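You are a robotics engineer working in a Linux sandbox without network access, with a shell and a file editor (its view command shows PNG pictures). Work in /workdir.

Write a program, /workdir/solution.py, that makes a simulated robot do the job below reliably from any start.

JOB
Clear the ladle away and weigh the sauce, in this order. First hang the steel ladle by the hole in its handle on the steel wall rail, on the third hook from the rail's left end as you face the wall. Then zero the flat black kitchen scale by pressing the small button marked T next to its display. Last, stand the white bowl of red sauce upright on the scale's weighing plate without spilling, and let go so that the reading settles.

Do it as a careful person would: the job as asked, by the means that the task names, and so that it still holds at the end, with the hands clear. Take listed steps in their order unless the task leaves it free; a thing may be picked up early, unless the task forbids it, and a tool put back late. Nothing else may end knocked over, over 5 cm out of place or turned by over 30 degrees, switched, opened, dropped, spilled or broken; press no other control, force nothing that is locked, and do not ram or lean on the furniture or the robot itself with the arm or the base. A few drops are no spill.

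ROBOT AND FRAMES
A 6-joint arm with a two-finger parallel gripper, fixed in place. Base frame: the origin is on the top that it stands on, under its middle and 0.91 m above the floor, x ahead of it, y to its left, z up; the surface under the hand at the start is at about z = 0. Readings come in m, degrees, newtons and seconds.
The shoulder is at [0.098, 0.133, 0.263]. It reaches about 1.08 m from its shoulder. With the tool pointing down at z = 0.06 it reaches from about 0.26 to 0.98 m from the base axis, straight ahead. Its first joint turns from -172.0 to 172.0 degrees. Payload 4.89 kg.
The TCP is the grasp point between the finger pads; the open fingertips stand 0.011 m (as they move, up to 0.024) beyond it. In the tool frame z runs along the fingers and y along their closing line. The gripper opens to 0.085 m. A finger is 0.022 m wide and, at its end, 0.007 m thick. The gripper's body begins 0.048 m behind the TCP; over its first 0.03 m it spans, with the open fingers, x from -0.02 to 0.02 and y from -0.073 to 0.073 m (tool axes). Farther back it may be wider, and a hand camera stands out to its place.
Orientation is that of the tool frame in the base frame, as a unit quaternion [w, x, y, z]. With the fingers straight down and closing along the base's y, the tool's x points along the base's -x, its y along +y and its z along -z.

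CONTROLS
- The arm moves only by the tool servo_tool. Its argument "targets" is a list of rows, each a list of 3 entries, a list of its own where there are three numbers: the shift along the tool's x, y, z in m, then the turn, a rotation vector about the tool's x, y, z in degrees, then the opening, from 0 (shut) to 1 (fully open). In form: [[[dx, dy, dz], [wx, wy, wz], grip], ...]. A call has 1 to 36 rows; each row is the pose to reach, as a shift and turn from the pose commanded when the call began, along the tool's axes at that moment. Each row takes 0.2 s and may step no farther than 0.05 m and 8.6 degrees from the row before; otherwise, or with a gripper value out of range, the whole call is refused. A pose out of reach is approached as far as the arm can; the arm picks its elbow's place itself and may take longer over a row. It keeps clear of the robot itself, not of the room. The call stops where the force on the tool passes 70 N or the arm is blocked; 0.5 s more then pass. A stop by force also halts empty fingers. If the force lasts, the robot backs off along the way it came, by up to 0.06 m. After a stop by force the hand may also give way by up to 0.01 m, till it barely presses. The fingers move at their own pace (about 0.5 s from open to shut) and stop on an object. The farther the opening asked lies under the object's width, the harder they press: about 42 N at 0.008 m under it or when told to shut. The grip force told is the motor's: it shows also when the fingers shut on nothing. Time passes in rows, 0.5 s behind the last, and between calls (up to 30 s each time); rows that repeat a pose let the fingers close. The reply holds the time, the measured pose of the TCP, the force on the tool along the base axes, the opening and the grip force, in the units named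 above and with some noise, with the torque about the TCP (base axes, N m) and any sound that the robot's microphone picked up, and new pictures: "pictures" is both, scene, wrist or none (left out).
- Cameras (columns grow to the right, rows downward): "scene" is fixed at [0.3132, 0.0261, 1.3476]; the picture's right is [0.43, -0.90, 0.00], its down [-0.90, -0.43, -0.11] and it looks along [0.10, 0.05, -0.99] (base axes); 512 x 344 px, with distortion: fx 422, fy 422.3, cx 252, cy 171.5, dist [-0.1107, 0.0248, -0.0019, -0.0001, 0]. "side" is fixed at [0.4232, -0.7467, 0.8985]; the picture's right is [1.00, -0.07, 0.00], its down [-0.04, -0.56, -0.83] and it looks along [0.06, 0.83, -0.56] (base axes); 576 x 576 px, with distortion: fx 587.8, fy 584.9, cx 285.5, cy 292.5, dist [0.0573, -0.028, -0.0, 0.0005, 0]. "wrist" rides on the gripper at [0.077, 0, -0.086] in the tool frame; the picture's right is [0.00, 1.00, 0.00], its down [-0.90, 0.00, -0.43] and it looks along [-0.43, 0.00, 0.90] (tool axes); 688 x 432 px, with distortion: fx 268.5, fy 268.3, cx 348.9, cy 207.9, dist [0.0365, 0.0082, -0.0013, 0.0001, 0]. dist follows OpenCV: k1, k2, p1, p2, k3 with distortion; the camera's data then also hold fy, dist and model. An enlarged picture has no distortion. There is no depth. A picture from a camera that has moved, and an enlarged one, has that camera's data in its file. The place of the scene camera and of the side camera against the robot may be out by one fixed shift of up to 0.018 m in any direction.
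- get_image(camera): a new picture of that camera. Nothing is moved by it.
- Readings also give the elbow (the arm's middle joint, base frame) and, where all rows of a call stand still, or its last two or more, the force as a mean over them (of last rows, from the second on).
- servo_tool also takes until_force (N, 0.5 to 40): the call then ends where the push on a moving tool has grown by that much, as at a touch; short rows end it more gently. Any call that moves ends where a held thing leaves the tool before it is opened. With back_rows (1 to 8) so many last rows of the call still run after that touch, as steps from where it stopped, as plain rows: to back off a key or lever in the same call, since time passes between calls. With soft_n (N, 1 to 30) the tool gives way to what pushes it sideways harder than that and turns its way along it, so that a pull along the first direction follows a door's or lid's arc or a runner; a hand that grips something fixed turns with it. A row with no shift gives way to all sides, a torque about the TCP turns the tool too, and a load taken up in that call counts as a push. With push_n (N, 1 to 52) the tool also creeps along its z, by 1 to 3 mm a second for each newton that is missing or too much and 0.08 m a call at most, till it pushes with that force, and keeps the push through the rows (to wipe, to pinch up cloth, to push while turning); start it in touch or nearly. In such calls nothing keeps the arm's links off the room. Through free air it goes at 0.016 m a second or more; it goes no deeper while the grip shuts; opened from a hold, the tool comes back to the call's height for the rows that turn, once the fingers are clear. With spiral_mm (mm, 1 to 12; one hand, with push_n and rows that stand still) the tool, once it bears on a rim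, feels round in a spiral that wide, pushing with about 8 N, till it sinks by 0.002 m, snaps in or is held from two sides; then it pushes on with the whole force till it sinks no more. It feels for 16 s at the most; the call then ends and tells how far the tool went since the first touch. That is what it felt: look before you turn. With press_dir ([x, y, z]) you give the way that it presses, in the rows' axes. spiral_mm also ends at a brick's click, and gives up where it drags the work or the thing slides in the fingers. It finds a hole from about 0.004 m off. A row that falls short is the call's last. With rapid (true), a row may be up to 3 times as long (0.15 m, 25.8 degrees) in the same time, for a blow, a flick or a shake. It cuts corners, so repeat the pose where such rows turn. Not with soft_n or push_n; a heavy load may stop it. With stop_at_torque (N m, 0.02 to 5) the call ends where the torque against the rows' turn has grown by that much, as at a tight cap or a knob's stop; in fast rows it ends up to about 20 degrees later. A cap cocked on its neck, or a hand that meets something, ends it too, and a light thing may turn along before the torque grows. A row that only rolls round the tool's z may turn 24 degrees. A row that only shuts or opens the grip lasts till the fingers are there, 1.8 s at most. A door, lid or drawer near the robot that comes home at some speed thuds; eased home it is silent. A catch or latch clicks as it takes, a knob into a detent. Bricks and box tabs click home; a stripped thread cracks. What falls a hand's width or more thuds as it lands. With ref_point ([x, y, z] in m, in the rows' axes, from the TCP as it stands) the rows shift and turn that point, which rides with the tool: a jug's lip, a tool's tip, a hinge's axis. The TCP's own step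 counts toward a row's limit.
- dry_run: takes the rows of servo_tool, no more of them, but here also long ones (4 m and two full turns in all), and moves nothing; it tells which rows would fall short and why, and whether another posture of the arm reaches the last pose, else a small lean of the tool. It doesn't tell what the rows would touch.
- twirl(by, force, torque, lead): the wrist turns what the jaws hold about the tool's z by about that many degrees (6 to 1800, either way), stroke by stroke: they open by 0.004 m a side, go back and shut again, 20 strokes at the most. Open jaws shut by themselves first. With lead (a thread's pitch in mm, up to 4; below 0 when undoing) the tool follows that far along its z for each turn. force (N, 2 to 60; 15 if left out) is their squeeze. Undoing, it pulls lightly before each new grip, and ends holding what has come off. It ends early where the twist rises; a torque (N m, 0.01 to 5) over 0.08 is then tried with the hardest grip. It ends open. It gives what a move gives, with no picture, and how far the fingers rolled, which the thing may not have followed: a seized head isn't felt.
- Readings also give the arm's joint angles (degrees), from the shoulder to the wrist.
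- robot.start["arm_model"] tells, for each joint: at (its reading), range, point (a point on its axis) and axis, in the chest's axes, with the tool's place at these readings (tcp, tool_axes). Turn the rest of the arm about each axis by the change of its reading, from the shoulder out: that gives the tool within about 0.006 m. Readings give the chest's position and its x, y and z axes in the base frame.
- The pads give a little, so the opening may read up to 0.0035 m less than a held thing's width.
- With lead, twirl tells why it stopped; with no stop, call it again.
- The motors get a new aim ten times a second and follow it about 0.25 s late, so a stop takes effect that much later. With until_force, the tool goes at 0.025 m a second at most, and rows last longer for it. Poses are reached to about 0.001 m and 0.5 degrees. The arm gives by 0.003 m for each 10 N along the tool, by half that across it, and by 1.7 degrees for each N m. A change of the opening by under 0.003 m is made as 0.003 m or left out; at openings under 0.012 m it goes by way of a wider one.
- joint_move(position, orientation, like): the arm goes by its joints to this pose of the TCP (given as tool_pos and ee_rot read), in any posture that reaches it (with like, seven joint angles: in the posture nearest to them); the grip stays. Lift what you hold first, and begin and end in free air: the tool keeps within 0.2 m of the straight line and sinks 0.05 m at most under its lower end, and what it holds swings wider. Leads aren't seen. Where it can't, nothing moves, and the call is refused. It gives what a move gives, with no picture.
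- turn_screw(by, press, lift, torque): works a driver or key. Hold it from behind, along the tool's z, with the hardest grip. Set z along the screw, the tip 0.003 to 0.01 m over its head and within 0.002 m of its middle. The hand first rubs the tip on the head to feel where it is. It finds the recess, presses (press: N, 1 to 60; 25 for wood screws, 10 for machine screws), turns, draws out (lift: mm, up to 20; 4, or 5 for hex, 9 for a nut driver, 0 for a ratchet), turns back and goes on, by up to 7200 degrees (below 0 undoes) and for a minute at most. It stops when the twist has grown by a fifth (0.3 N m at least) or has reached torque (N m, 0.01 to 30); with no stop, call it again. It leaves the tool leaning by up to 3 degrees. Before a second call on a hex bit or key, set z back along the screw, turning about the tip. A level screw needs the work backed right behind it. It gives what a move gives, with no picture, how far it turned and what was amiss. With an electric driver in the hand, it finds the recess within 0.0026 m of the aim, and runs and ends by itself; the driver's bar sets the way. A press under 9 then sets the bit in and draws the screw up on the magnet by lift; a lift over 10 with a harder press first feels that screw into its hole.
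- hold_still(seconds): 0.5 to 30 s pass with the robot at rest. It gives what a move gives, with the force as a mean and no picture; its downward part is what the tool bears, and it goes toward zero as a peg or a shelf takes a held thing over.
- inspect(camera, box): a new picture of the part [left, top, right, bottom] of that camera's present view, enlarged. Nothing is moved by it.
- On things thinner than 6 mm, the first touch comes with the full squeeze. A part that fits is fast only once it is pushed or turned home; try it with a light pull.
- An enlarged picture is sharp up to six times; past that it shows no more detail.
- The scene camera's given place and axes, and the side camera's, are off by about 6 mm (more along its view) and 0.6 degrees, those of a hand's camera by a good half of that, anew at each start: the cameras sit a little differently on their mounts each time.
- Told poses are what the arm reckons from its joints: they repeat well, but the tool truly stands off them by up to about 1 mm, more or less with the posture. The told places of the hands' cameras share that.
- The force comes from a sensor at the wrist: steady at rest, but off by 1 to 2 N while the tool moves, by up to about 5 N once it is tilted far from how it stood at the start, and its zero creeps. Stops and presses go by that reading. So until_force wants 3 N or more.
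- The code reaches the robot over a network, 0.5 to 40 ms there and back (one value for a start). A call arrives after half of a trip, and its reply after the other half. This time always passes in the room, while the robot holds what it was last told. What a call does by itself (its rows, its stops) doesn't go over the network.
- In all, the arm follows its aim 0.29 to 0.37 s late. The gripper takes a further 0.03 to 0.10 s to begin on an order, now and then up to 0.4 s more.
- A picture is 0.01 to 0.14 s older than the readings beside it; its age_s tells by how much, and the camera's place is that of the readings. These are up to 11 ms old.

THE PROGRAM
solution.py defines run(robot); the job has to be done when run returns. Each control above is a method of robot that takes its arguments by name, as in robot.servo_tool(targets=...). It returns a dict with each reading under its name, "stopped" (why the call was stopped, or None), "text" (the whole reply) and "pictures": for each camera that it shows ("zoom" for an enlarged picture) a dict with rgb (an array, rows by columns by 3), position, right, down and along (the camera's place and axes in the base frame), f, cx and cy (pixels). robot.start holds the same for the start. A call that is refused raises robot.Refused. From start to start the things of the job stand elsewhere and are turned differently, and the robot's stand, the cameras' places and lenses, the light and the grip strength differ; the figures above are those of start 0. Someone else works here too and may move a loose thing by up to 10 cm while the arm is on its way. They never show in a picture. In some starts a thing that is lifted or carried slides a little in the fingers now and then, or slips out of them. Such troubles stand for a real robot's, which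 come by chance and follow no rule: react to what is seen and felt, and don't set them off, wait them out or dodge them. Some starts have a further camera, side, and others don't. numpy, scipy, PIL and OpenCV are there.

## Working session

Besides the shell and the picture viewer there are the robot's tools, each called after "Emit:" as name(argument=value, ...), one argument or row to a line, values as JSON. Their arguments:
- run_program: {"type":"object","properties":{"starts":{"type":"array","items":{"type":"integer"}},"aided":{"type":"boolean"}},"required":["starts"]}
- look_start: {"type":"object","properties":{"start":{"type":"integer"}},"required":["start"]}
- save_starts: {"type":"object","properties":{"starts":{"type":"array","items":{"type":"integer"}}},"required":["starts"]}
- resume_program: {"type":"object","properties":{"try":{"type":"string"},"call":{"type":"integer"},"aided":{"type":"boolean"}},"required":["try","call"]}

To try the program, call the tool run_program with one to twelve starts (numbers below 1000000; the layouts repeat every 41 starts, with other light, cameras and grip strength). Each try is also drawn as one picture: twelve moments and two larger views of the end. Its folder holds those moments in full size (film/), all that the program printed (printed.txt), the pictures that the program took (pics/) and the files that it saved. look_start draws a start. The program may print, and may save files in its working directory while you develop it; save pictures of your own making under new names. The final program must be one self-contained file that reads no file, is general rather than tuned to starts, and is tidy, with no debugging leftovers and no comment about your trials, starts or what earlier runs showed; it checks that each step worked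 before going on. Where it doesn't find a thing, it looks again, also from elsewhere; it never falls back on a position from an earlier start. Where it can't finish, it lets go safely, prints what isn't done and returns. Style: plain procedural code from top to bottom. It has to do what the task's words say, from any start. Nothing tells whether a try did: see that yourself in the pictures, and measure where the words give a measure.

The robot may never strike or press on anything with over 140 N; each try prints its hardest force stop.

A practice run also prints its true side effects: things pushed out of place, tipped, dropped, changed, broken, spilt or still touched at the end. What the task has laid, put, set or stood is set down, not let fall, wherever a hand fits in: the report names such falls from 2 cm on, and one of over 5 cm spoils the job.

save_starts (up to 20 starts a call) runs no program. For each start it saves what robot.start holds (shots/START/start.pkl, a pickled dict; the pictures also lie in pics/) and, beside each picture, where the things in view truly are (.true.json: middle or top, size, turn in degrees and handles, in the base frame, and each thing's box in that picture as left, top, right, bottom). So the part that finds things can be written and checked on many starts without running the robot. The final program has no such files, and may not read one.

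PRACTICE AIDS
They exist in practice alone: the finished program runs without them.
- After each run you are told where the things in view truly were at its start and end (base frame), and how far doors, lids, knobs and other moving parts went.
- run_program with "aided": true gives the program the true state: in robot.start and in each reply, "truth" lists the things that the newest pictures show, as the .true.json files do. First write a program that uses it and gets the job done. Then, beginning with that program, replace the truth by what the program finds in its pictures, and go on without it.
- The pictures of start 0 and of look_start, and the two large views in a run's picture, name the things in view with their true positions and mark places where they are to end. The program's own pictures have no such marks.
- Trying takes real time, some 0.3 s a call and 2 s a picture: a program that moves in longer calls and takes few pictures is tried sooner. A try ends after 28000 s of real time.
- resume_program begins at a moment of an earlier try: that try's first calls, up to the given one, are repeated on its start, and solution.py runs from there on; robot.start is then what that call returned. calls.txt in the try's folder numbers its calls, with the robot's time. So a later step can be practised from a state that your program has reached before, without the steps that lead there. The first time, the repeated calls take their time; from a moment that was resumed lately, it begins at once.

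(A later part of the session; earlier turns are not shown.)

View /workdir/dev/m_wrist.png

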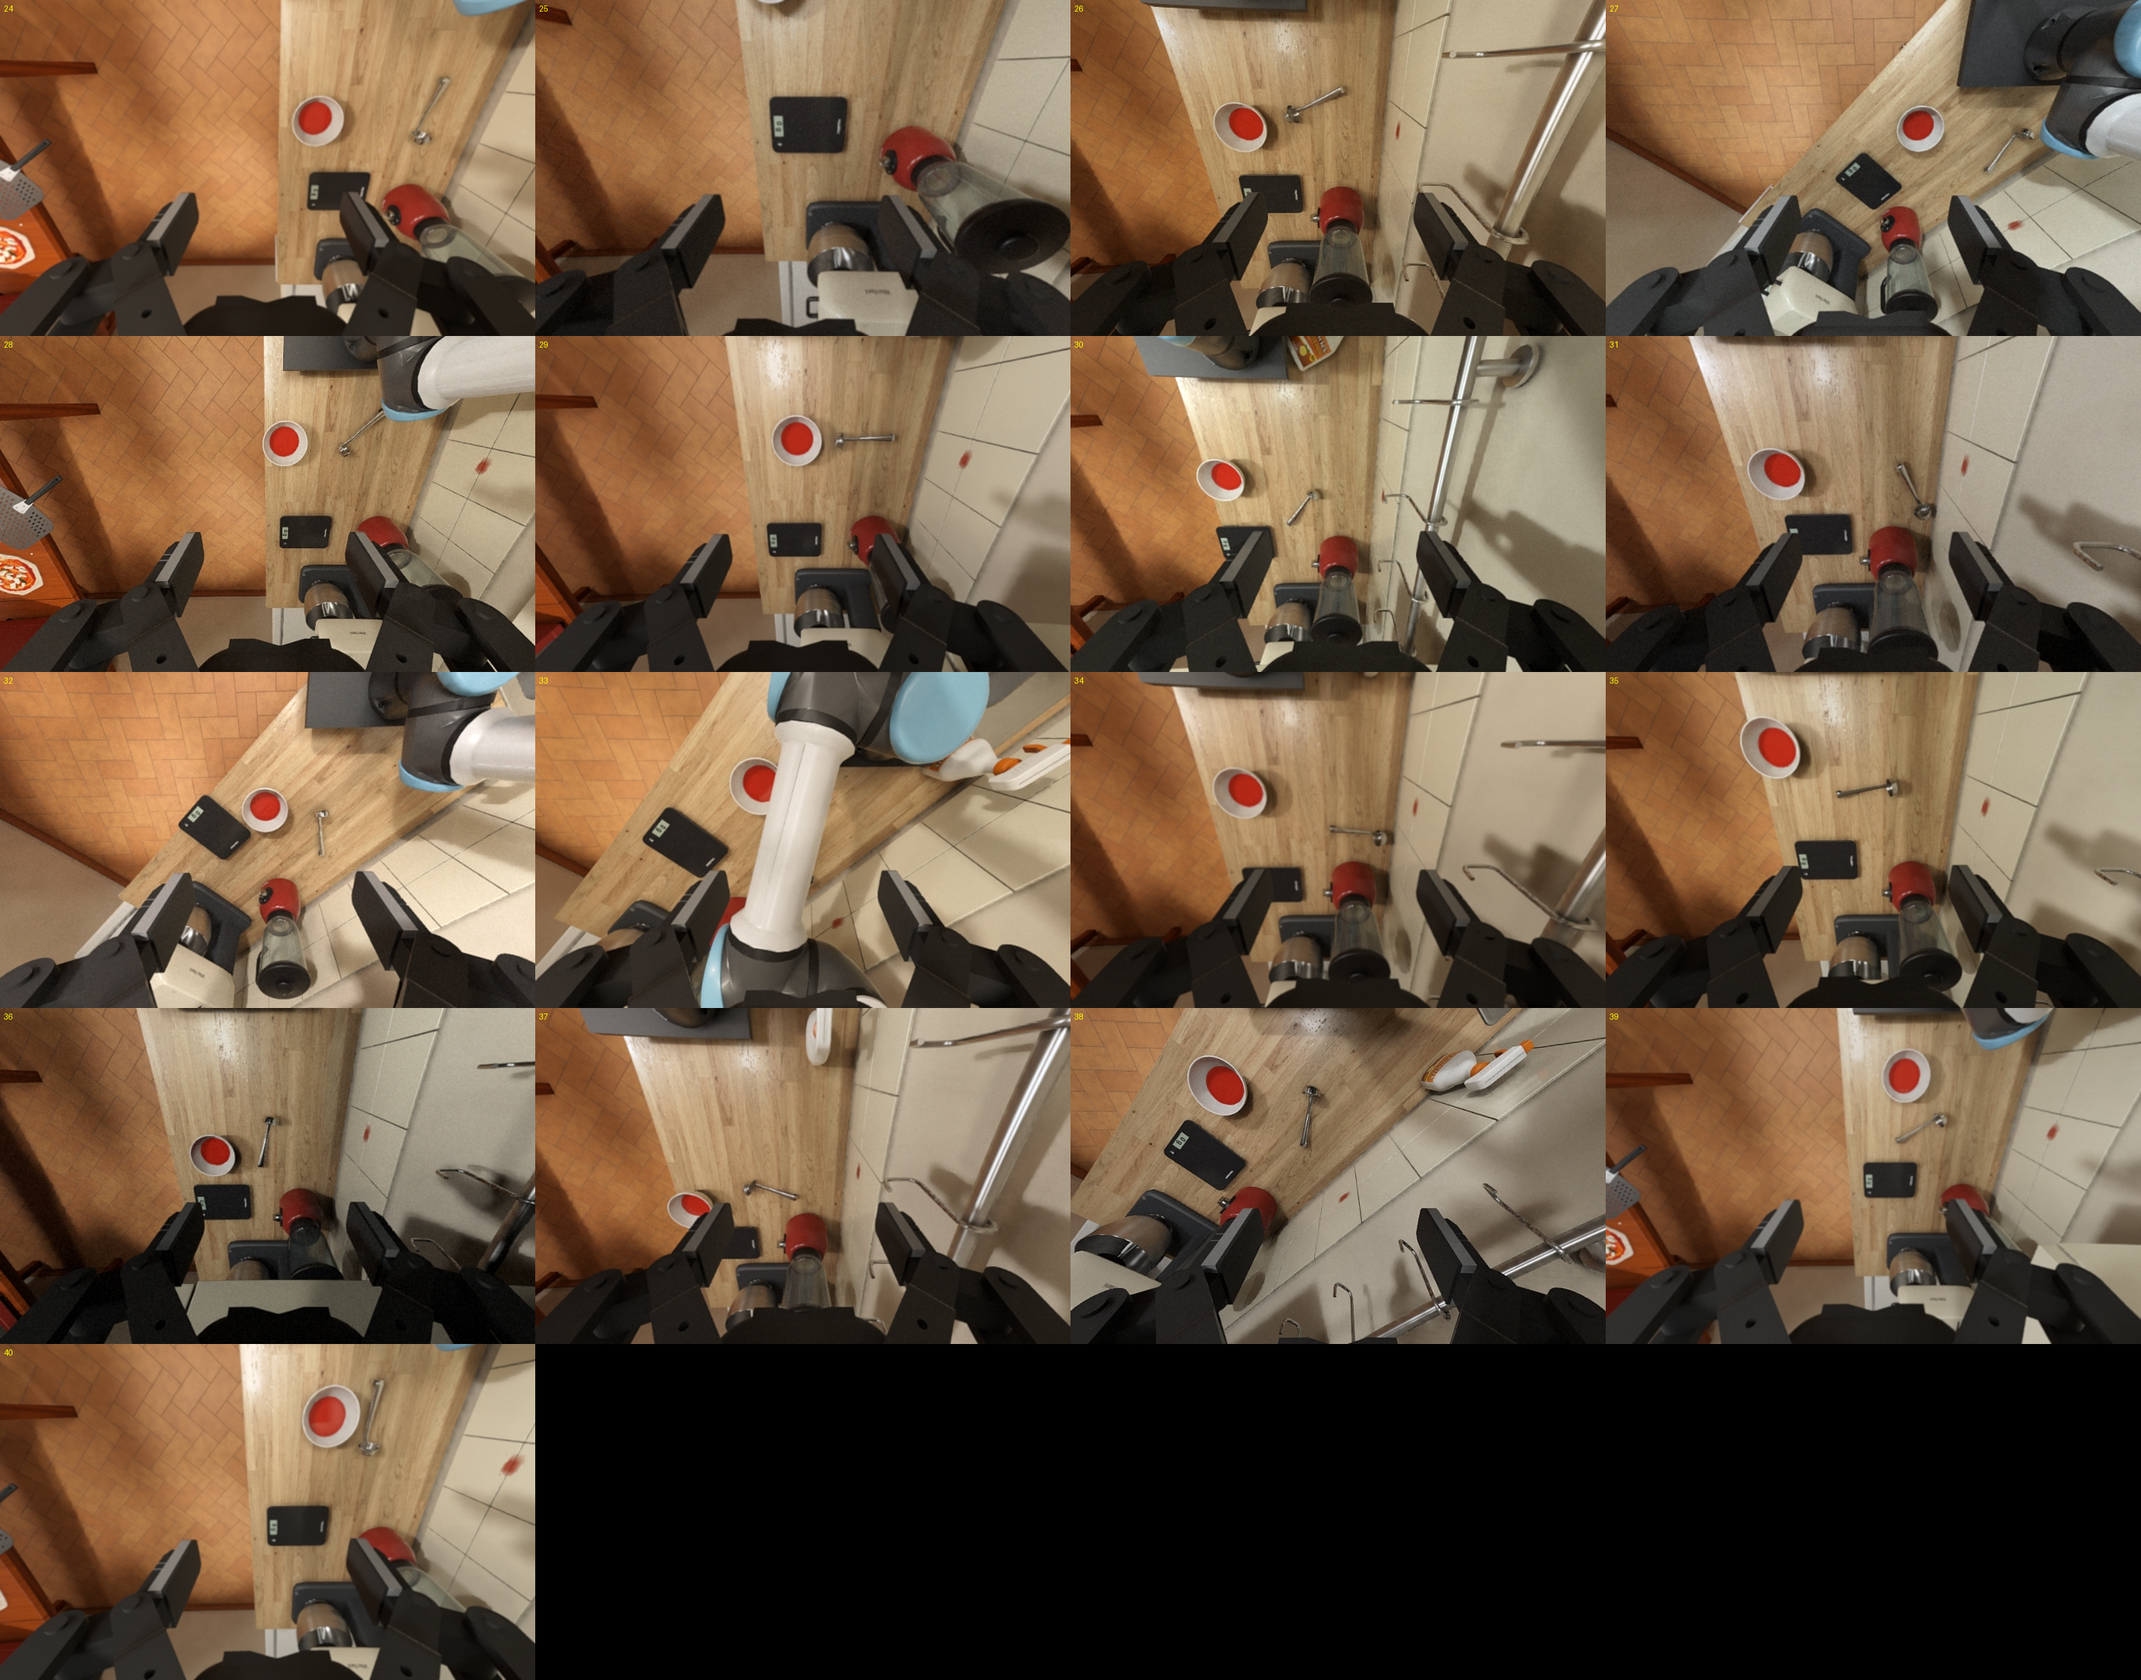

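```bash
cd /workdir; python3 - <<'E'
import pickle,numpy as np
from PIL import Image
for s in range(41):
    d=pickle.load(open(f'shots/{s}/start.pkl','rb'))
    w=d['pictures']['wrist']
    print(s,d['joint angles'],d['elbow'],d['ee_rot'],w['rgb'].shape[:2],w['f'],w['cx'],w['cy'],np.round(w['dist'],3), d['pictures']['scene']['rgb'].shape[:2],d['pictures']['side']['rgb'].shape[:2])
M=Image.new('RGB',(576*4,576+344))
for i,s in enumerate([27,32,33,38]):
    d=pickle.load(open(f'shots/{s}/start.pkl','rb'))
    M.paste(Image.fromarray(d['pictures']['side']['rgb']),(576*i,0))
    M.paste(Image.fromarray(d['pictures']['scene']['rgb']),(576*i,576))
M.save('dev/a.png')
E
```

```text
0 [-15.8, -14.5, 0.0, 66.0, 51.4, 90.0, -15.9] [-0.0412, 0.036, 0.6739] [-0.001, -0.001, 1.0, 0.0] (432, 688) 268.5 348.9 207.9 [ 0.036  0.008 -0.001  0.     0.   ] (344, 512) (576, 576)
1 [22.9, -14.1, 0.0, 68.9, 54.8, 90.0, 23.0] [-0.0379, -0.0341, 0.675] [0.0, 0.001, 1.0, 0.0] (432, 688) 268.5 348.9 207.9 [ 0.036  0.008 -0.001  0.     0.   ] (344, 512) (576, 576)
2 [-45.1, -16.6, 0.0, 72.6, 56.0, 90.0, -45.1] [-0.0211, 0.0911, 0.67] [0.0, 0.0, 1.0, 0.0] (432, 688) 268.5 348.9 207.9 [ 0.036  0.008 -0.001  0.     0.   ] (344, 512) (576, 576)
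3 [3.3, -19.4, 0.0, 81.4, 62.1, 90.0, 3.3] [-0.081, -0.0008, 0.664] [0.001, 0.0, 1.0, 0.0] (432, 688) 268.5 348.9 207.9 [ 0.036  0.008 -0.001  0.     0.   ] (344, 512) (576, 576)
4 [-62.5, -8.8, 0.0, 77.2, 68.4, 90.0, -62.5] [0.0359, 0.0609, 0.683] [0.0, 0.0, 1.0, 0.0] (432, 688) 268.5 348.9 207.9 [ 0.036  0.008 -0.001  0.     0.   ] (344, 512) (576, 576)
5 [-24.9, -15.3, 0.0, 90.2, 75.0, 90.1, -24.9] [-0.0391, 0.0539, 0.6732] [0.001, 0.0, 1.0, -0.001] (432, 688) 268.5 348.9 207.9 [ 0.036  0.008 -0.001  0.     0.   ] (344, 512) (576, 576)
6 [-31.4, -9.7, 0.0, 77.9, 68.3, 90.0, -31.3] [0.0031, 0.043, 0.6818] [0.0, 0.001, 1.0, 0.0] (432, 688) 268.5 348.9 207.9 [ 0.036  0.008 -0.001  0.     0.   ] (344, 512) (576, 576)
7 [-59.2, -20.1, 0.0, 85.3, 65.2, 90.0, -59.1] [-0.0091, 0.1291, 0.662] [0.0, 0.0, 1.0, 0.0] (432, 688) 268.5 348.9 207.9 [ 0.036  0.008 -0.001  0.     0.   ] (344, 512) (576, 576)
8 [3.2, -19.1, 0.0, 80.5, 61.5, 90.0, 3.2] [-0.079, -0.0011, 0.6648] [0.001, 0.0, 1.0, 0.0] (432, 688) 268.5 348.9 207.9 [ 0.036  0.008 -0.001  0.     0.   ] (344, 512) (576, 576)
9 [-21.8, -20.1, 0.0, 81.9, 61.8, 90.0, -21.8] [-0.0729, 0.0609, 0.6621] [0.0, 0.0, 1.0, 0.0] (432, 688) 268.5 348.9 207.9 [ 0.036  0.008 -0.001  0.     0.   ] (344, 512) (576, 576)
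10 [28.3, -15.3, 0.0, 73.2, 58.0, 90.0, 28.3] [-0.042, -0.047, 0.6732] [0.001, 0.0, 1.0, 0.0] (432, 688) 268.5 348.9 207.9 [ 0.036  0.008 -0.001  0.     0.   ] (344, 512) (576, 576)
11 [0.7, -14.2, 0.0, 66.0, 51.9, 90.1, 0.6] [-0.0438, 0.0061, 0.6751] [0.0, -0.001, 1.0, -0.001] (432, 688) 268.5 348.9 207.9 [ 0.036  0.008 -0.001  0.     0.   ] (344, 512) (576, 576)
12 [-25.7, -18.7, 0.0, 77.9, 59.1, 90.0, -25.8] [-0.0601, 0.0662, 0.6651] [0.0, 0.0, 1.0, 0.0] (432, 688) 268.5 348.9 207.9 [ 0.036  0.008 -0.001  0.     0.   ] (344, 512) (576, 576)
13 [-34.0, -16.8, 0.0, 72.2, 55.5, 90.0, -34.1] [-0.038, 0.0751, 0.6699] [0.0, 0.0, 1.0, 0.0] (432, 688) 268.5 348.9 207.9 [ 0.036  0.008 -0.001  0.     0.   ] (344, 512) (576, 576)
14 [-48.7, -15.0, 0.0, 68.5, 53.4, 90.0, -48.6] [-0.007, 0.0869, 0.6742] [0.0, 0.001, 1.0, 0.0] (432, 688) 268.5 348.9 207.9 [ 0.036  0.008 -0.001  0.     0.   ] (344, 512) (576, 576)
15 [-34.5, -6.4, 0.0, 71.9, 65.5, 90.0, -34.5] [0.0249, 0.033, 0.685] [0.0, 0.0, 1.0, 0.0] (432, 688) 268.5 348.9 207.9 [ 0.036  0.008 -0.001  0.     0.   ] (344, 512) (576, 576)
16 [-20.9, -9.8, 0.0, 78.0, 68.3, 90.0, -20.9] [-0.0049, 0.032, 0.682] [0.0, 0.0, 1.0, 0.0] (432, 688) 268.5 348.9 207.9 [ 0.036  0.008 -0.001  0.     0.   ] (344, 512) (576, 576)
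17 [-24.1, -15.5, 0.0, 68.5, 53.0, 90.0, -24.2] [-0.041, 0.0532, 0.6729] [0.0, -0.001, 1.0, 0.0] (432, 688) 268.5 348.9 207.9 [ 0.036  0.008 -0.001  0.     0.   ] (344, 512) (576, 576)
18 [-18.2, -12.3, 0.0, 60.1, 47.8, 90.0, -18.2] [-0.0242, 0.0348, 0.6782] [0.0, 0.0, 1.0, 0.0] (432, 688) 268.5 348.9 207.9 [ 0.036  0.008 -0.001  0.     0.   ] (344, 512) (576, 576)
19 [-63.2, -7.6, 0.0, 64.2, 56.6, 90.0, -63.3] [0.041, 0.054, 0.6838] [0.0, 0.0, 1.0, 0.0] (432, 688) 268.5 348.9 207.9 [ 0.036  0.008 -0.001  0.     0.   ] (344, 512) (576, 576)
20 [9.3, -18.0, 0.0, 78.2, 60.2, 90.0, 9.3] [-0.0711, -0.0142, 0.667] [0.0, 0.0, 1.0, 0.0] (432, 688) 268.5 348.9 207.9 [ 0.036  0.008 -0.001  0.     0.   ] (344, 512) (576, 576)
21 [-41.4, -7.0, 0.0, 69.7, 62.7, 90.1, -41.5] [0.0261, 0.0389, 0.6852] [0.0, 0.0, 1.0, -0.001] (432, 688) 268.5 348.9 207.9 [ 0.036  0.008 -0.001  0.     0.   ] (344, 512) (576, 576)
22 [-23.2, -19.5, 0.0, 79.9, 60.4, 90.0, -23.2] [-0.068, 0.062, 0.664] [0.0, 0.0, 1.0, 0.0] (432, 688) 268.5 348.9 207.9 [ 0.036  0.008 -0.001  0.     0.   ] (344, 512) (576, 576)
23 [-31.4, -16.2, 0.0, 70.6, 54.4, 90.0, -31.3] [-0.0381, 0.0678, 0.6709] [0.0, 0.001, 1.0, 0.0] (432, 688) 268.5 348.9 207.9 [ 0.036  0.008 -0.001  0.     0.   ] (344, 512) (576, 576)
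24 [-56.3, -10.5, 0.0, 78.7, 68.1, 90.0, -56.3] [0.023, 0.0682, 0.681] [0.0, 0.001, 1.0, 0.0] (432, 688) 268.5 348.9 207.9 [ 0.036  0.008 -0.001  0.     0.   ] (344, 512) (576, 576)
25 [-26.7, 2.9, 0.0, 74.2, 77.2, 90.0, -26.6] [0.083, -0.0029, 0.6872] [0.0, 0.0, 1.0, 0.0] (432, 688) 268.5 348.9 207.9 [ 0.036  0.008 -0.001  0.     0.   ] (344, 512) (576, 576)
26 [14.7, -19.9, 0.0, 85.1, 65.2, 90.0, 14.6] [-0.082, -0.03, 0.663] [0.0, 0.0, 1.0, 0.0] (432, 688) 268.5 348.9 207.9 [ 0.036  0.008 -0.001  0.     0.   ] (344, 512) (576, 576)
27 [-94.8, -1.5, 0.0, 63.7, 62.2, 90.0, -94.9] [0.068, 0.01, 0.688] [0.0, 0.0, 1.0, 0.0] (432, 688) 268.5 348.9 207.9 [ 0.036  0.008 -0.001  0.     0.   ] (344, 512) (576, 576)
28 [-69.5, -11.7, 0.0, 62.3, 50.6, 90.0, -69.5] [0.037, 0.083, 0.679] [0.0, 0.0, 1.0, 0.0] (432, 688) 268.5 348.9 207.9 [ 0.036  0.008 -0.001  0.     0.   ] (344, 512) (576, 576)
29 [-33.5, -18.8, 0.0, 78.3, 59.4, 90.0, -33.5] [-0.0508, 0.0819, 0.665] [0.0, 0.0, 1.0, 0.0] (432, 688) 268.5 348.9 207.9 [ 0.036  0.008 -0.001  0.     0.   ] (344, 512) (576, 576)
30 [29.8, -14.2, 0.0, 70.3, 56.1, 90.0, 29.9] [-0.0343, -0.046, 0.675] [0.0, 0.001, 1.0, 0.0] (432, 688) 268.5 348.9 207.9 [ 0.036  0.008 -0.001  0.     0.   ] (344, 512) (576, 576)
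31 [14.0, -20.6, 0.0, 93.8, 73.1, 90.0, 14.0] [-0.087, -0.0299, 0.6608] [0.0, 0.0, 1.0, 0.0] (432, 688) 268.5 348.9 207.9 [ 0.036  0.008 -0.001  0.     0.   ] (344, 512) (576, 576)
32 [-82.6, -14.4, 0.0, 73.0, 58.6, 90.0, -82.7] [0.0528, 0.1061, 0.675] [0.0, -0.001, 1.0, 0.0] (432, 688) 268.5 348.9 207.9 [ 0.036  0.008 -0.001  0.     0.   ] (344, 512) (576, 576)
33 [165.2, -68.6, 0.0, 93.2, 24.5, 90.0, 165.2] [0.4408, -0.1081, 0.4182] [0.0, 0.0, 1.0, 0.0] (432, 688) 268.5 348.9 207.9 [ 0.036  0.008 -0.001  0.     0.   ] (344, 512) (576, 576)
34 [16.9, -19.6, 0.0, 85.0, 65.3, 90.1, 16.9] [-0.078, -0.0351, 0.6631] [0.0, -0.001, 1.0, -0.001] (432, 688) 268.5 348.9 207.9 [ 0.036  0.008 -0.001  0.     0.   ] (344, 512) (576, 576)
35 [0.6, -20.8, 0.0, 85.6, 64.8, 90.0, 0.6] [-0.0911, 0.0051, 0.6601] [0.0, 0.0, 1.0, 0.0] (432, 688) 268.5 348.9 207.9 [ 0.036  0.008 -0.001  0.     0.   ] (344, 512) (576, 576)
36 [-6.5, -17.7, 0.0, 75.4, 57.8, 90.0, -6.1] [-0.0681, 0.0219, 0.668] [0.001, 0.004, 1.0, -0.001] (432, 688) 268.5 348.9 207.9 [ 0.036  0.008 -0.001  0.     0.   ] (344, 512) (576, 576)
37 [25.2, -19.0, 0.0, 84.6, 65.6, 90.0, 25.2] [-0.0679, -0.053, 0.665] [0.001, 0.0, 1.0, 0.001] (432, 688) 268.5 348.9 207.9 [ 0.036  0.008 -0.001  0.     0.   ] (344, 512) (576, 576)
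38 [-13.4, -19.6, 0.0, 80.7, 61.1, 90.1, -13.6] [-0.077, 0.0402, 0.6631] [0.0, -0.002, 1.0, -0.001] (432, 688) 268.5 348.9 207.9 [ 0.036  0.008 -0.001  0.     0.   ] (344, 512) (576, 576)
39 [-51.6, -12.2, 0.0, 61.1, 48.9, 90.0, -51.5] [0.0101, 0.0751, 0.6781] [0.001, 0.001, 1.0, 0.0] (432, 688) 268.5 348.9 207.9 [ 0.036  0.008 -0.001  0.     0.   ] (344, 512) (576, 576)
40 [-51.0, -14.1, 0.0, 81.4, 67.3, 89.9, -50.9] [-0.0001, 0.085, 0.6749] [0.001, 0.001, 1.0, 0.0] (432, 688) 268.5 348.9 207.9 [ 0.036  0.008 -0.001  0.     0.   ] (344, 512) (576, 576)
```

View /workdir/dev/a.png

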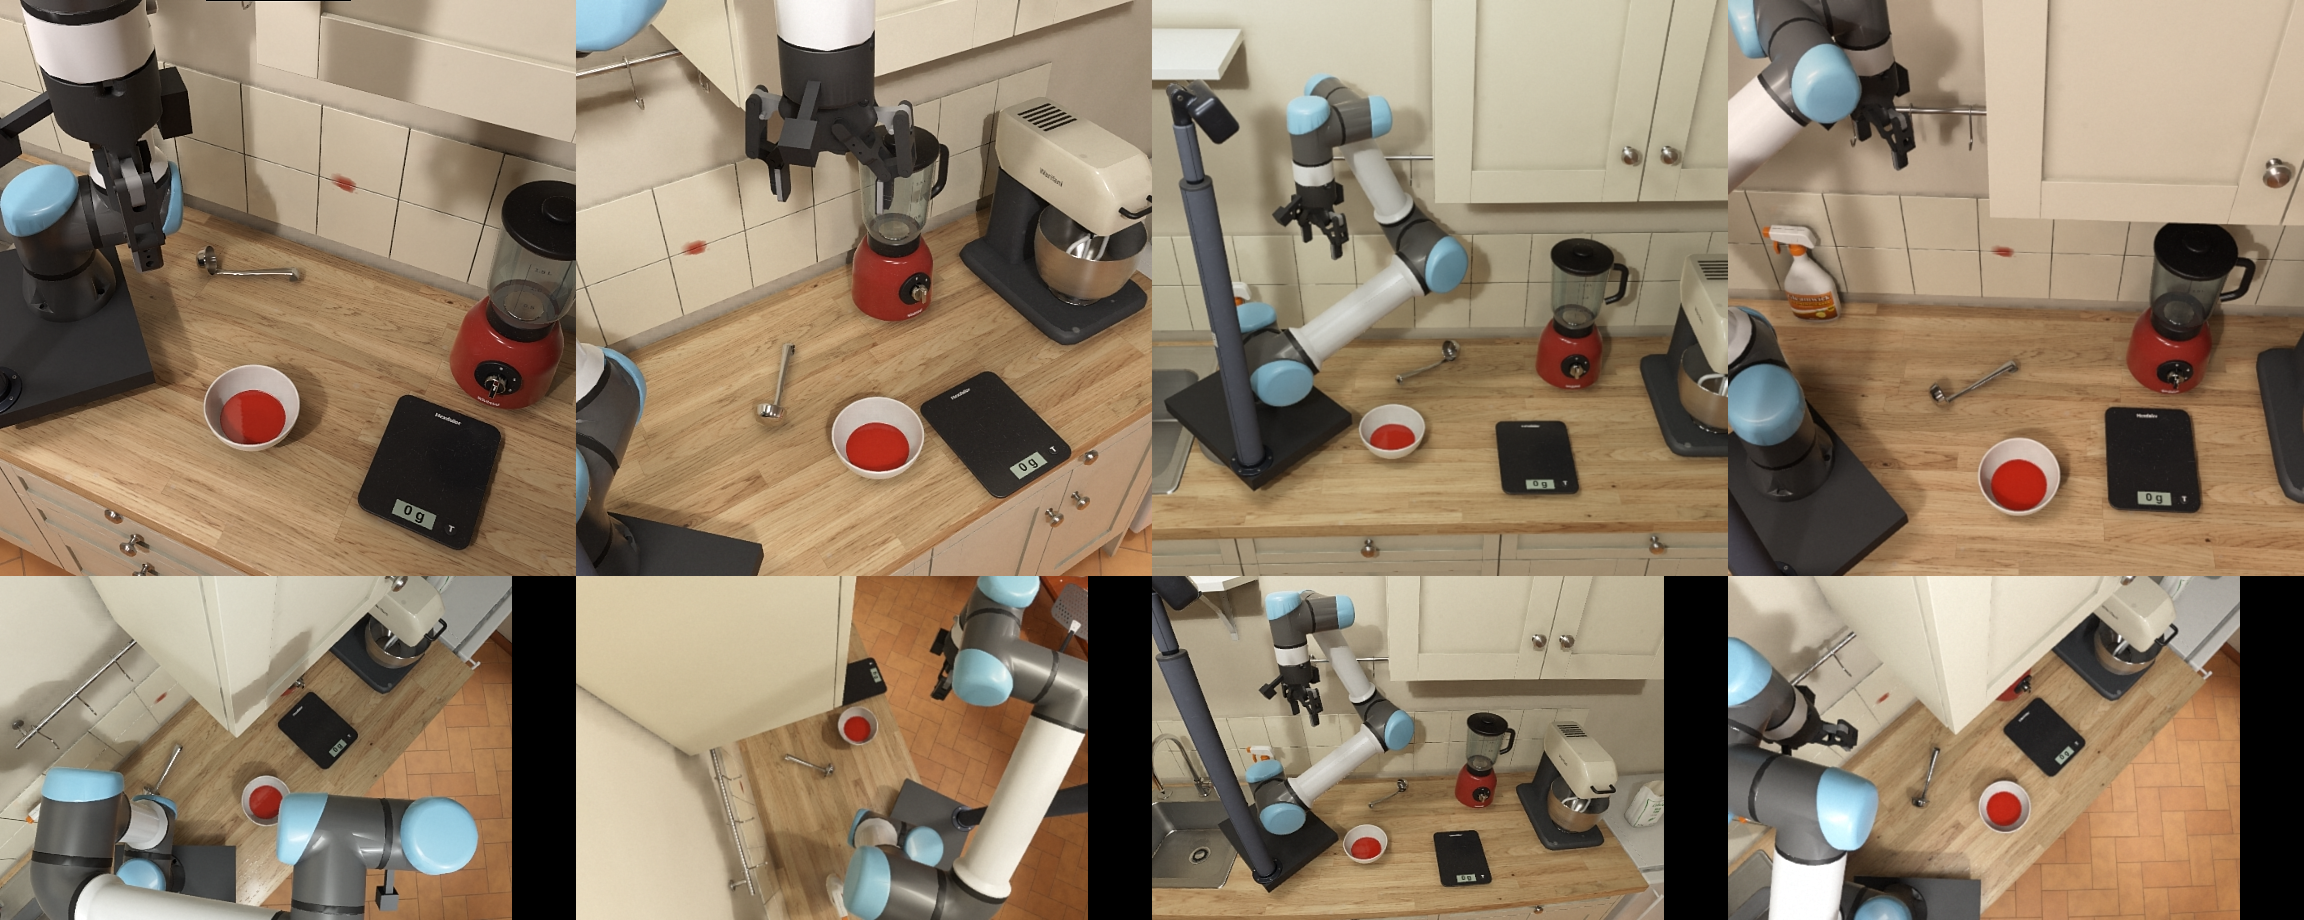

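```bash
cd /workdir; cat > dev/lib.py <<'E'
import numpy as np, cv2, pickle, json
from scipy.spatial.transform import Rotation as Rot
from PIL import Image
S={}
def pose(r):
    w,x,y,z=r['ee_rot']; return np.array(r['tool_pos'],float), Rot.from_quat([x,y,z,w]).as_matrix()
def unit(v):
    v=np.array(v,float); return v/np.linalg.norm(v)
def frame(z,xhint):
    z=unit(z); x=np.array(xhint,float); x=unit(x-z*(x@z)); return np.column_stack([x,np.cross(z,x),z])
def go(robot,p,R=None,grip=None,step=0.04,turn=7.5,**kw):
    p0,R0=pose(S['r'])
    if R is None: R=R0
    if grip is None: grip=S.get('grip',1.0)
    S['grip']=grip
    d=R0.T@(np.array(p,float)-p0); w=Rot.from_matrix(R0.T@R).as_rotvec(degrees=True)
    n=max(1,int(np.ceil(max(np.linalg.norm(d)/step,np.linalg.norm(w)/turn))))
    if n>34:
        rows=[[list(map(float,d*k/n)),list(map(float,w*k/n)),grip] for k in range(1,35)]
        S['r']=robot.servo_tool(targets=rows,**kw)
        if S['r']['stopped']: print('STOP',S['r']['stopped']); return S['r']
        return go(robot,p,R,grip,step,turn,**kw)
    rows=[[list(map(float,d*k/n)),list(map(float,w*k/n)),grip] for k in range(1,n+1)]
    if 'until_force' not in kw: rows.append(rows[-1])
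    S['r']=r=robot.servo_tool(targets=rows,**kw)
    p1,R1=pose(r)
    print('go',np.round(p,4),'err mm',np.round((p1-p)*1000,1),'deg',np.round(Rot.from_matrix(R1.T@R).magnitude()*57.3,2),'q',r['joint angles'],'F',r['force'],'w',r['width'],'stop',r['stopped'])
    return r
def project(pic,P):
    P=np.atleast_2d(P)-pic['position']
    x=P@pic['right'];y=P@pic['down'];z=P@pic['along']
    x=x/z;y=y/z
    if pic.get('dist') is not None:
        k1,k2,p1,p2,k3=pic['dist']; r2=x*x+y*y; g=1+k1*r2+k2*r2*r2+k3*r2**3
        x,y=x*g+2*p1*x*y+p2*(r2+2*x*x), y*g+p1*(r2+2*y*y)+2*p2*x*y
    return np.column_stack([pic['cx']+pic['f']*x,pic['cy']+pic.get('fy',pic['f'])*y])
def save(name,pic):
    pickle.dump({'pic':pic,'r':{k:v for k,v in S['r'].items() if k!='pictures'}},open(name+'.pkl','wb'))
    Image.fromarray(pic['rgb']).save(name+'.png')
def shot(robot,name,cam='wrist'):
    r=robot.get_image(camera=cam); pic=r['pictures'][cam]; save(name,pic); return pic
def zoom(robot,name,pic,P,half,cam='wrist'):
    u,v=project(pic,P)[0]; h,w=pic['rgb'].shape[:2]
    box=[max(0,int(u-half)),max(0,int(v-half)),min(w,int(u+half)),min(h,int(v+half))]
    r=robot.inspect(camera=cam,box=box); z=r['pictures']['zoom']; save(name,z)
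    print(name,box,{k:(v if k!='rgb' else v.shape) for k,v in z.items()})
    return z
def truth(r,name):
    for t in r['truth']:
        if t['name']==name: return t
E
cat > dev/mk.sh <<'E'
#!/bin/bash
cat /workdir/dev/lib.py $1 > /workdir/solution.py
E
chmod +x dev/mk.sh
cat > dev/e1.py <<'E'
def run(robot):
    S['r']=robot.start
    print(robot.start['truth'])
    L=truth(robot.start,'sauce ladle'); c=np.array(L['centre']); a=np.radians(L['yaw']); d=np.array([np.cos(a),np.sin(a),0])
    H=np.array(truth(robot.start,'third utensil rail hook')['top'])
    T=np.array(truth(robot.start,'kitchen scale tare button')['centre'])
    B=np.array(truth(robot.start,'small bowl')['centre'])
    D=frame([0,0,-1],[-1,0,0])
    go(robot,[0.38,-0.1,0.35],D)
    pic=shot(robot,'over')
    print(S['r'])
    go(robot,c+[0,0,0.13],D)
    pic=shot(robot,'l0'); zoom(robot,'l0z',pic,c,130); zoom(robot,'l0h',pic,c-d*0.085,50)
    # oblique view from across
    n=np.array([d[1],-d[0],0]); 
    if n[0]<0:n=-n
    R=frame(n*0.5+[0,0,-0.8],-n)
    go(robot,c-n*0.08+[0,0,0.07],R)
    pic=shot(robot,'l1'); zoom(robot,'l1z',pic,c,130)
    R=frame(n*0.64+[0,0,-0.76],-n*-1)
    sp=shot(robot,'side','side'); zoom(robot,'sidel',sp,c,50,'side'); zoom(robot,'sideh',sp,H,50,'side');zoom(robot,'sideT',sp,T,50,'side')
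    go(robot,[0.38,-0.05,0.3],D)
    go(robot,T+[0,0,0.12],D)
    pic=shot(robot,'t0'); zoom(robot,'t0z',pic,T,60)
    go(robot,B+[0,0,0.2],D)
    pic=shot(robot,'b0')
    go(robot,[0.38,-0.05,0.35],D)
    R=frame([0,1,0],[0,0,1])
    go(robot,[0.36,0.1,0.48],R)
    pic=shot(robot,'h0'); zoom(robot,'h0z',pic,H,60)
    sp=shot(robot,'side2','side')
    go(robot,[0.27,0.16,0.47],R)
    pic=shot(robot,'h1'); zoom(robot,'h1z',pic,H,80)
E
dev/mk.sh dev/e1.py
```

```text
(no output)
```

Emit:
run_program(
  starts=[7],
  aided=true,
)

```text
start 7: the program ran to its end; ended at 27 s after 27 calls; force stops 0; side effects: none; picture: runs/005_start7/film.png
truly, at the start (base frame, m): sauce ladle middle [0.403, 0.157, 0.03], turned 86.0 degrees; third utensil rail hook top [0.4, 0.289, 0.515], turned 0.0 degrees; kitchen scale tare button middle [0.839, -0.186, 0.019], slid to -0.0 (shut 0.0, open 0.002); small bowl middle [0.362, -0.138, 0.034], turned 163.0 degrees; kitchen scale pan top [0.784, -0.082, 0.018], turned 0.0 degrees
truly, at the end (base frame, m): sauce ladle middle [0.403, 0.157, 0.03], turned 86.0 degrees; third utensil rail hook top [0.4, 0.289, 0.515], turned 0.0 degrees; kitchen scale tare button middle [0.839, -0.186, 0.019], slid to -0.0 (shut 0.0, open 0.002); small bowl middle [0.362, -0.138, 0.034], turned 163.0 degrees; kitchen scale pan top [0.784, -0.082, 0.018], turned 0.0 degrees; spray bottle middle [0.064, 0.238, 0.135], turned 0.0 degrees
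truly, parts that move: kitchen scale tare button slides from 0 (shut) to 2 (open) mm: -0 at the start, -0 to -0 on the way, -0 at the end; top kitchen unit drawer slides from 0 (shut) to 475 (open) mm: 0 at the start, 0 to 0 on the way, 0 at the end; spray bottle trigger turns from 0 (shut) to 20 (open) degrees: -0 at the start, -0 to -0 on the way, -0 at the end; blender drive turns from 0 (shut) to 180 (open) degrees: -0 at the start, -0 to -0 on the way, -0 at the end; blender speed dial turns from 0 (shut) to 120 (open) degrees: 0 at the start, 0 to 0 on the way, 0 at the end; second kitchen unit drawer slides from 0 (shut) to 475 (open) mm: 0 at the start, 0 to 0 on the way, 0 at the end; stand mixer beater turns from 0 (shut) to 180 (open) degrees: 0 at the start, 0 to 0 on the way, 0 at the end; kitchen unit cupboard drawer slides from 0 (shut) to 475 (open) mm: 0 at the start, 0 to 0 on the way, 0 at the end
[ 0.9875, -0.1578,  0.    ]), 'down': array([-0.0928, -0.5806, -0.8089]), 'along': array([ 0.1276,  0.7987, -0.588 ]), 'f': 2943.4, 'cx': 795.2, 'cy': -170.0, 'age_s': 0.044, 'rgb': (576, 576, 3)}
sideh [120, 110, 220, 210] {'position': array([ 0.4727, -0.7554,  0.918 ]), 'right': array([ 0.9875, -0.1578,  0.    ]), 'down': array([-0.0928, -0.5806, -0.8089]), 'along': array([ 0.1276,  0.7987, -0.588 ]), 'f': 2955.3, 'cx': 950.9, 'cy': 1051.8, 'age_s': 0.05, 'rgb': (576, 576, 3)}
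sideT [371, 423, 471, 523] {'position': array([ 0.4727, -0.7554,  0.918 ]), 'right': array([ 0.9875, -0.1578,  0.    ]), 'down': array([-0.0928, -0.5806, -0.8089]), 'along': array([ 0.1276,  0.7987, -0.588 ]), 'f': 2972.2, 'cx': -490.7, 'cy': -754.3, 'age_s': 0.043, 'rgb': (576, 576, 3)}
go [ 0.38 -0.05  0.3 ] err mm [0.  0.5 0.4] deg 0.47 q [-32.9, -25.6, 0.0, 131.0, 105.7, 90.3, -32.9] F [0.2, 0.1, -0.1] w 0.0853 stop None
go [ 0.839 -0.186  0.139] err mm [-0.3  2.  -1.7] deg 0.16 q [-22.9, 50.6, 0.0, 62.4, 112.9, 90.0, -22.9] F [0.0, -0.4, 0.3] w 0.0853 stop None
t0z [286, 126, 406, 246] {'position': array([ 0.7615, -0.1846,  0.2244]), 'right': array([2.e-04, 1.e+00, 3.e-04]), 'down': array([ 9.027e-01, -3.000e-04,  4.303e-01]), 'along': array([ 4.303e-01,  1.000e-04, -9.027e-01]), 'f': 971.0, 'cx': 354.3, 'cy': 295.1, 'age_s': 0.031, 'rgb': (433, 688, 3)}
go [ 0.362 -0.138  0.234] err mm [ 0.4 -2.2  0.6] deg 0.11 q [-48.6, -19.1, 0.0, 137.7, 118.7, 90.0, -48.6] F [0.5, 0.0, 0.0] w 0.0853 stop None
go [ 0.38 -0.05  0.35] err mm [-0.7 -0.4  0.6] deg 0.36 q [-33.5, -27.3, 0.0, 124.3, 97.0, 90.0, -33.9] F [0.1, 0.0, -0.2] w 0.0853 stop None
go [0.36 0.1  0.48] err mm [ 0.3 -1.1  0.1] deg 0.16 q [-49.3, -10.0, 0.0, 115.2, 14.8, 49.2, -0.2] F [-0.1, 0.9, 1.7] w 0.0853 stop None
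h0z [329, 67, 449, 187] {'position': array([0.3592, 0.0125, 0.5569]), 'right': array([ 1.e+00, -8.e-04,  1.e-03]), 'down': array([ 6.000e-04, -4.263e-01, -9.046e-01]), 'along': array([ 0.0011,  0.9046, -0.4263]), 'f': 981.7, 'cx': 198.3, 'cy': 509.0, 'age_s': 0.035, 'rgb': (433, 688, 3)}
go [0.27 0.16 0.47] err mm [ 0.  -0.1  0.5] deg 0.19 q [-57.9, -28.9, 0.0, 128.5, 9.4, 57.8, -0.2] F [-0.3, 0.6, 1.9] w 0.0853 stop None
h1z [440, 45, 600, 205] {'position': array([0.269 , 0.0735, 0.5471]), 'right': array([ 1.0e+00, -1.0e-04,  1.5e-03]), 'down': array([ 0.0013, -0.4267, -0.9045]), 'along': array([ 7.000e-04,  9.045e-01, -4.267e-01]), 'f': 740.2, 'cx': -113.4, 'cy': 440.0, 'age_s': 0.052, 'rgb': (433, 688, 3)}
```

```bash
cd /workdir; ls runs/005_start7 runs/005_start7/*/ | head -100; cut -c1-400 runs/005_start7/printed.txt | head -20; cat runs/005_start7/calls.txt | cut -c1-200
```

```text
runs/005_start7:
b0.pkl
b0.png
calls.txt
film
film.png
h0.pkl
h0.png
h0z.pkl
h0z.png
h1.pkl
h1.png
h1z.pkl
h1z.png
l0.pkl
l0.png
l0h.pkl
l0h.png
l0z.pkl
l0z.png
l1.pkl
l1.png
l1z.pkl
l1z.png
over.pkl
over.png
pics
printed.txt
side.pkl
side.png
side2.pkl
side2.png
sideT.pkl
sideT.png
sideh.pkl
sideh.png
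sidel.pkl
sidel.png
solution.py
t0.pkl
t0.png
t0z.pkl
t0z.png

runs/005_start7/film/:
00_0s.png
01_0s.png
02_5s.png
03_5s.png
04_11s.png
05_11s.png
06_19s.png
07_19s.png
08_25s.png
09_25s.png
10_27s.png
11_27s.png

runs/005_start7/pics/:
000_scene.json
000_scene.png
000_side.json
000_side.png
000_wrist.json
000_wrist.png
002_wrist.json
002_wrist.png
005_wrist.json
005_wrist.png
006_zoom.json
006_zoom.png
007_zoom.json
007_zoom.png
009_wrist.json
009_wrist.png
010_zoom.json
010_zoom.png
011_side.json
011_side.png
012_zoom.json
012_zoom.png
013_zoom.json
013_zoom.png
014_zoom.json
014_zoom.png
018_wrist.json
018_wrist.png
019_zoom.json
019_zoom.png
022_wrist.json
022_wrist.png
026_wrist.json
026_wrist.png
027_zoom.json
027_zoom.png
028_side.json
028_side.png
030_wrist.json
030_wrist.png
031_zoom.json
[{'name': 'sauce ladle', 'centre': [0.403, 0.157, 0.03], 'size': [0.201, 0.056, 0.059], 'yaw': 86.0, 'tilt': 0, 'foot_top_z': [0.0, 0.059], 'handles': [[0.399, 0.119, 0.019]]}, {'name': 'third utensil rail hook', 'top': [0.4, 0.289, 0.515], 'size': [0.008, 0.015], 'yaw': 0.0}, {'name': 'kitchen scale tare button', 'centre': [0.839, -0.186, 0.019], 'handles': [[0.839, -0.186, 0.021]], 'moves': 'sli
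go [ 0.38 -0.1   0.35] err mm [ 0.3  0.1 -0.1] deg 0.11 q [-40.9, -25.1, 0.0, 123.3, 98.2, 90.0, -40.8] F [-0.2, 0.0, 0.8] w 0.0853 stop None
{'stopped': None, 'text': "time: 2.4\ntool_pos: [0.3803, -0.0999, 0.3499]\nee_rot: [0.0, 0.001, 1.0, 0.0]\nforce: [-0.2, 0.0, 0.8]\nwrist_torque: [-0.01, -0.03, 0.0]\nwidth: 0.0853\ngripper_force: 0.0\njoint angles: [-40.9, -25.1, 0.0, 123.3, 98.2, 90.0, -40.8]\nelbow: [-0.072, 0.1231, 0.648]\njoints allow a turn about the tool's z of: [210.0, -130.0]\nchest position: [0.0001, -0.0, 0.2629]\nchest
go [0.403 0.157 0.16 ] err mm [-1.1  0.2 -0.1] deg 0.16 q [3.9, -2.3, 0.0, 139.0, 136.8, 90.1, 3.9] F [-0.1, -1.0, 0.6] w 0.0853 stop None
l0z [218, 52, 478, 312] {'position': array([0.3242, 0.1572, 0.2461]), 'right': array([ 3.e-04,  1.e+00, -2.e-04]), 'down': array([ 9.026e-01, -2.000e-04,  4.305e-01]), 'along': array([ 4.305e-01, -2.000e-04, -9.026e-01]), 'f': 451.7, 'cx': 345.4, 'cy': 258.5, 'age_s': 0.022, 'rgb': (433, 688, 3)}
l0h [197, 125, 297, 225] {'position': array([0.3242, 0.1571, 0.2461]), 'right': array([ 3.e-04,  1.e+00, -0.e+00]), 'down': array([ 9.025e-01, -3.000e-04,  4.307e-01]), 'along': array([ 0.4307, -0.    , -0.9025]), 'f': 1168.7, 'cx': 782.9, 'cy': 358.7, 'age_s': 0.029, 'rgb': (433, 688, 3)}
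go [0.3232 0.1626 0.1   ] err mm [30.8 -2.5 23.4] deg 12.52 q [7.5, 1.0, 0.0, 159.6, 179.9, 93.3, 9.3] F [0.0, 0.7, 0.7] w 0.0853 stop None
l1z [217, 79, 477, 339] {'position': array([0.252 , 0.1642, 0.1789]), 'right': array([4.040e-02, 9.991e-01, 9.000e-04]), 'down': array([ 0.7057, -0.0292,  0.7079]), 'along': array([ 0.7074, -0.0279, -0.7063]), 'f': 450.9, 'cx': 347.0, 'cy': 214.3, 'age_s': 0.039, 'rgb': (433, 688, 3)}
sidel [147, 322, 247, 422] {'position': array([ 0.4727, -0.7554,  0.918 ]), 'right': array([ 0.9875, -0.1578,  0.    ]), 'down': array([-0.0928, -0.5806, -0.8089]), 'along': array([ 0.1276,  0.7987, -0.588 ]), 'f': 2943.4, 'cx': 795.2, 'cy': -170.0, 'age_s': 0.044, 'rgb': (576, 576, 3)}
sideh [120, 110, 220, 210] {'position': array([ 0.4727, -0.7554,  0.918 ]), 'right': array([ 0.9875, -0.1578,  0.    ]), 'down': array([-0.0928, -0.5806, -0.8089]), 'along': array([ 0.1276,  0.7987, -0.588 ]), 'f': 2955.3, 'cx': 950.9, 'cy': 1051.8, 'age_s': 0.05, 'rgb': (576, 576, 3)}
sideT [371, 423, 471, 523] {'position': array([ 0.4727, -0.7554,  0.918 ]), 'right': array([ 0.9875, -0.1578,  0.    ]), 'down': array([-0.0928, -0.5806, -0.8089]), 'along': array([ 0.1276,  0.7987, -0.588 ]), 'f': 2972.2, 'cx': -490.7, 'cy': -754.3, 'age_s': 0.043, 'rgb': (576, 576, 3)}
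go [ 0.38 -0.05  0.3 ] err mm [0.  0.5 0.4] deg 0.47 q [-32.9, -25.6, 0.0, 131.0, 105.7, 90.3, -32.9] F [0.2, 0.1, -0.1] w 0.0853 stop None
go [ 0.839 -0.186  0.139] err mm [-0.3  2.  -1.7] deg 0.16 q [-22.9, 50.6, 0.0, 62.4, 112.9, 90.0, -22.9] F [0.0, -0.4, 0.3] w 0.0853 stop None
t0z [286, 126, 406, 246] {'position': array([ 0.7615, -0.1846,  0.2244]), 'right': array([2.e-04, 1.e+00, 3.e-04]), 'down': array([ 9.027e-01, -3.000e-04,  4.303e-01]), 'along': array([ 4.303e-01,  1.000e-04, -9.027e-01]), 'f': 971.0, 'cx': 354.3, 'cy': 295.1, 'age_s': 0.031, 'rgb': (433, 688, 3)}
go [ 0.362 -0.138  0.234] err mm [ 0.4 -2.2  0.6] deg 0.11 q [-48.6, -19.1, 0.0, 137.7, 118.7, 90.0, -48.6] F [0.5, 0.0, 0.0] w 0.0853 stop None
go [ 0.38 -0.05  0.35] err mm [-0.7 -0.4  0.6] deg 0.36 q [-33.5, -27.3, 0.0, 124.3, 97.0, 90.0, -33.9] F [0.1, 0.0, -0.2] w 0.0853 stop None
go [0.36 0.1  0.48] err mm [ 0.3 -1.1  0.1] deg 0.16 q [-49.3, -10.0, 0.0, 115.2, 14.8, 49.2, -0.2] F [-0.1, 0.9, 1.7] w 0.0853 stop None
h0z [329, 67, 449, 187] {'position': array([0.3592, 0.0125, 0.5569]), 'right': array([ 1.e+00, -8.e-04,  1.e-03]), 'down': array([ 6.000e-04, -4.263e-01, -9.046e-01]), 'along': array([ 0.0011,  0.9046, -0.4263]), 'f': 981.7, 'cx': 198.3, 'cy': 509.0, 'age_s': 0.035, 'rgb': (433, 688, 3)}
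go [0.27 0.16 0.47] err mm [ 0.  -0.1  0.5] deg 0.19 q [-57.9, -28.9, 0.0, 128.5, 9.4, 57.8, -0.2] F [-0.3, 0.6, 1.9] w 0.0853 stop None
h1z [440, 45, 600, 205] {'position': array([0.269 , 0.0735, 0.5471]), 'right': array([ 1.0e+00, -1.0e-04,  1.5e-03]), 'down': array([ 0.0013, -0.4267, -0.9045]), 'along': array([ 7.000e-04,  9.045e-01, -4.267e-01]), 'f': 740.2, 'cx': -113.4, 'cy': 440.0, 'age_s': 0.052, 'rgb': (433, 688, 3)}
1 2.4 s servo_tool
2 2.4 s get_image
3 5.3 s servo_tool
4 5.3 s get_image
5 5.5 s inspect
6 5.8 s inspect
7 7.5 s servo_tool
8 7.5 s get_image
9 7.8 s inspect
10 8.0 s get_image
11 8.2 s inspect
12 8.4 s inspect
13 8.7 s inspect
14 11.2 s servo_tool
15 14.8 s servo_tool
16 14.8 s get_image
17 15.0 s inspect
18 18.8 s servo_tool
19 18.8 s get_image
20 20.7 s servo_tool
21 25.0 s servo_tool
22 25.0 s get_image
23 25.2 s inspect
24 25.5 s get_image
25 27.2 s servo_tool
26 27.2 s get_image
27 27.5 s inspect
```

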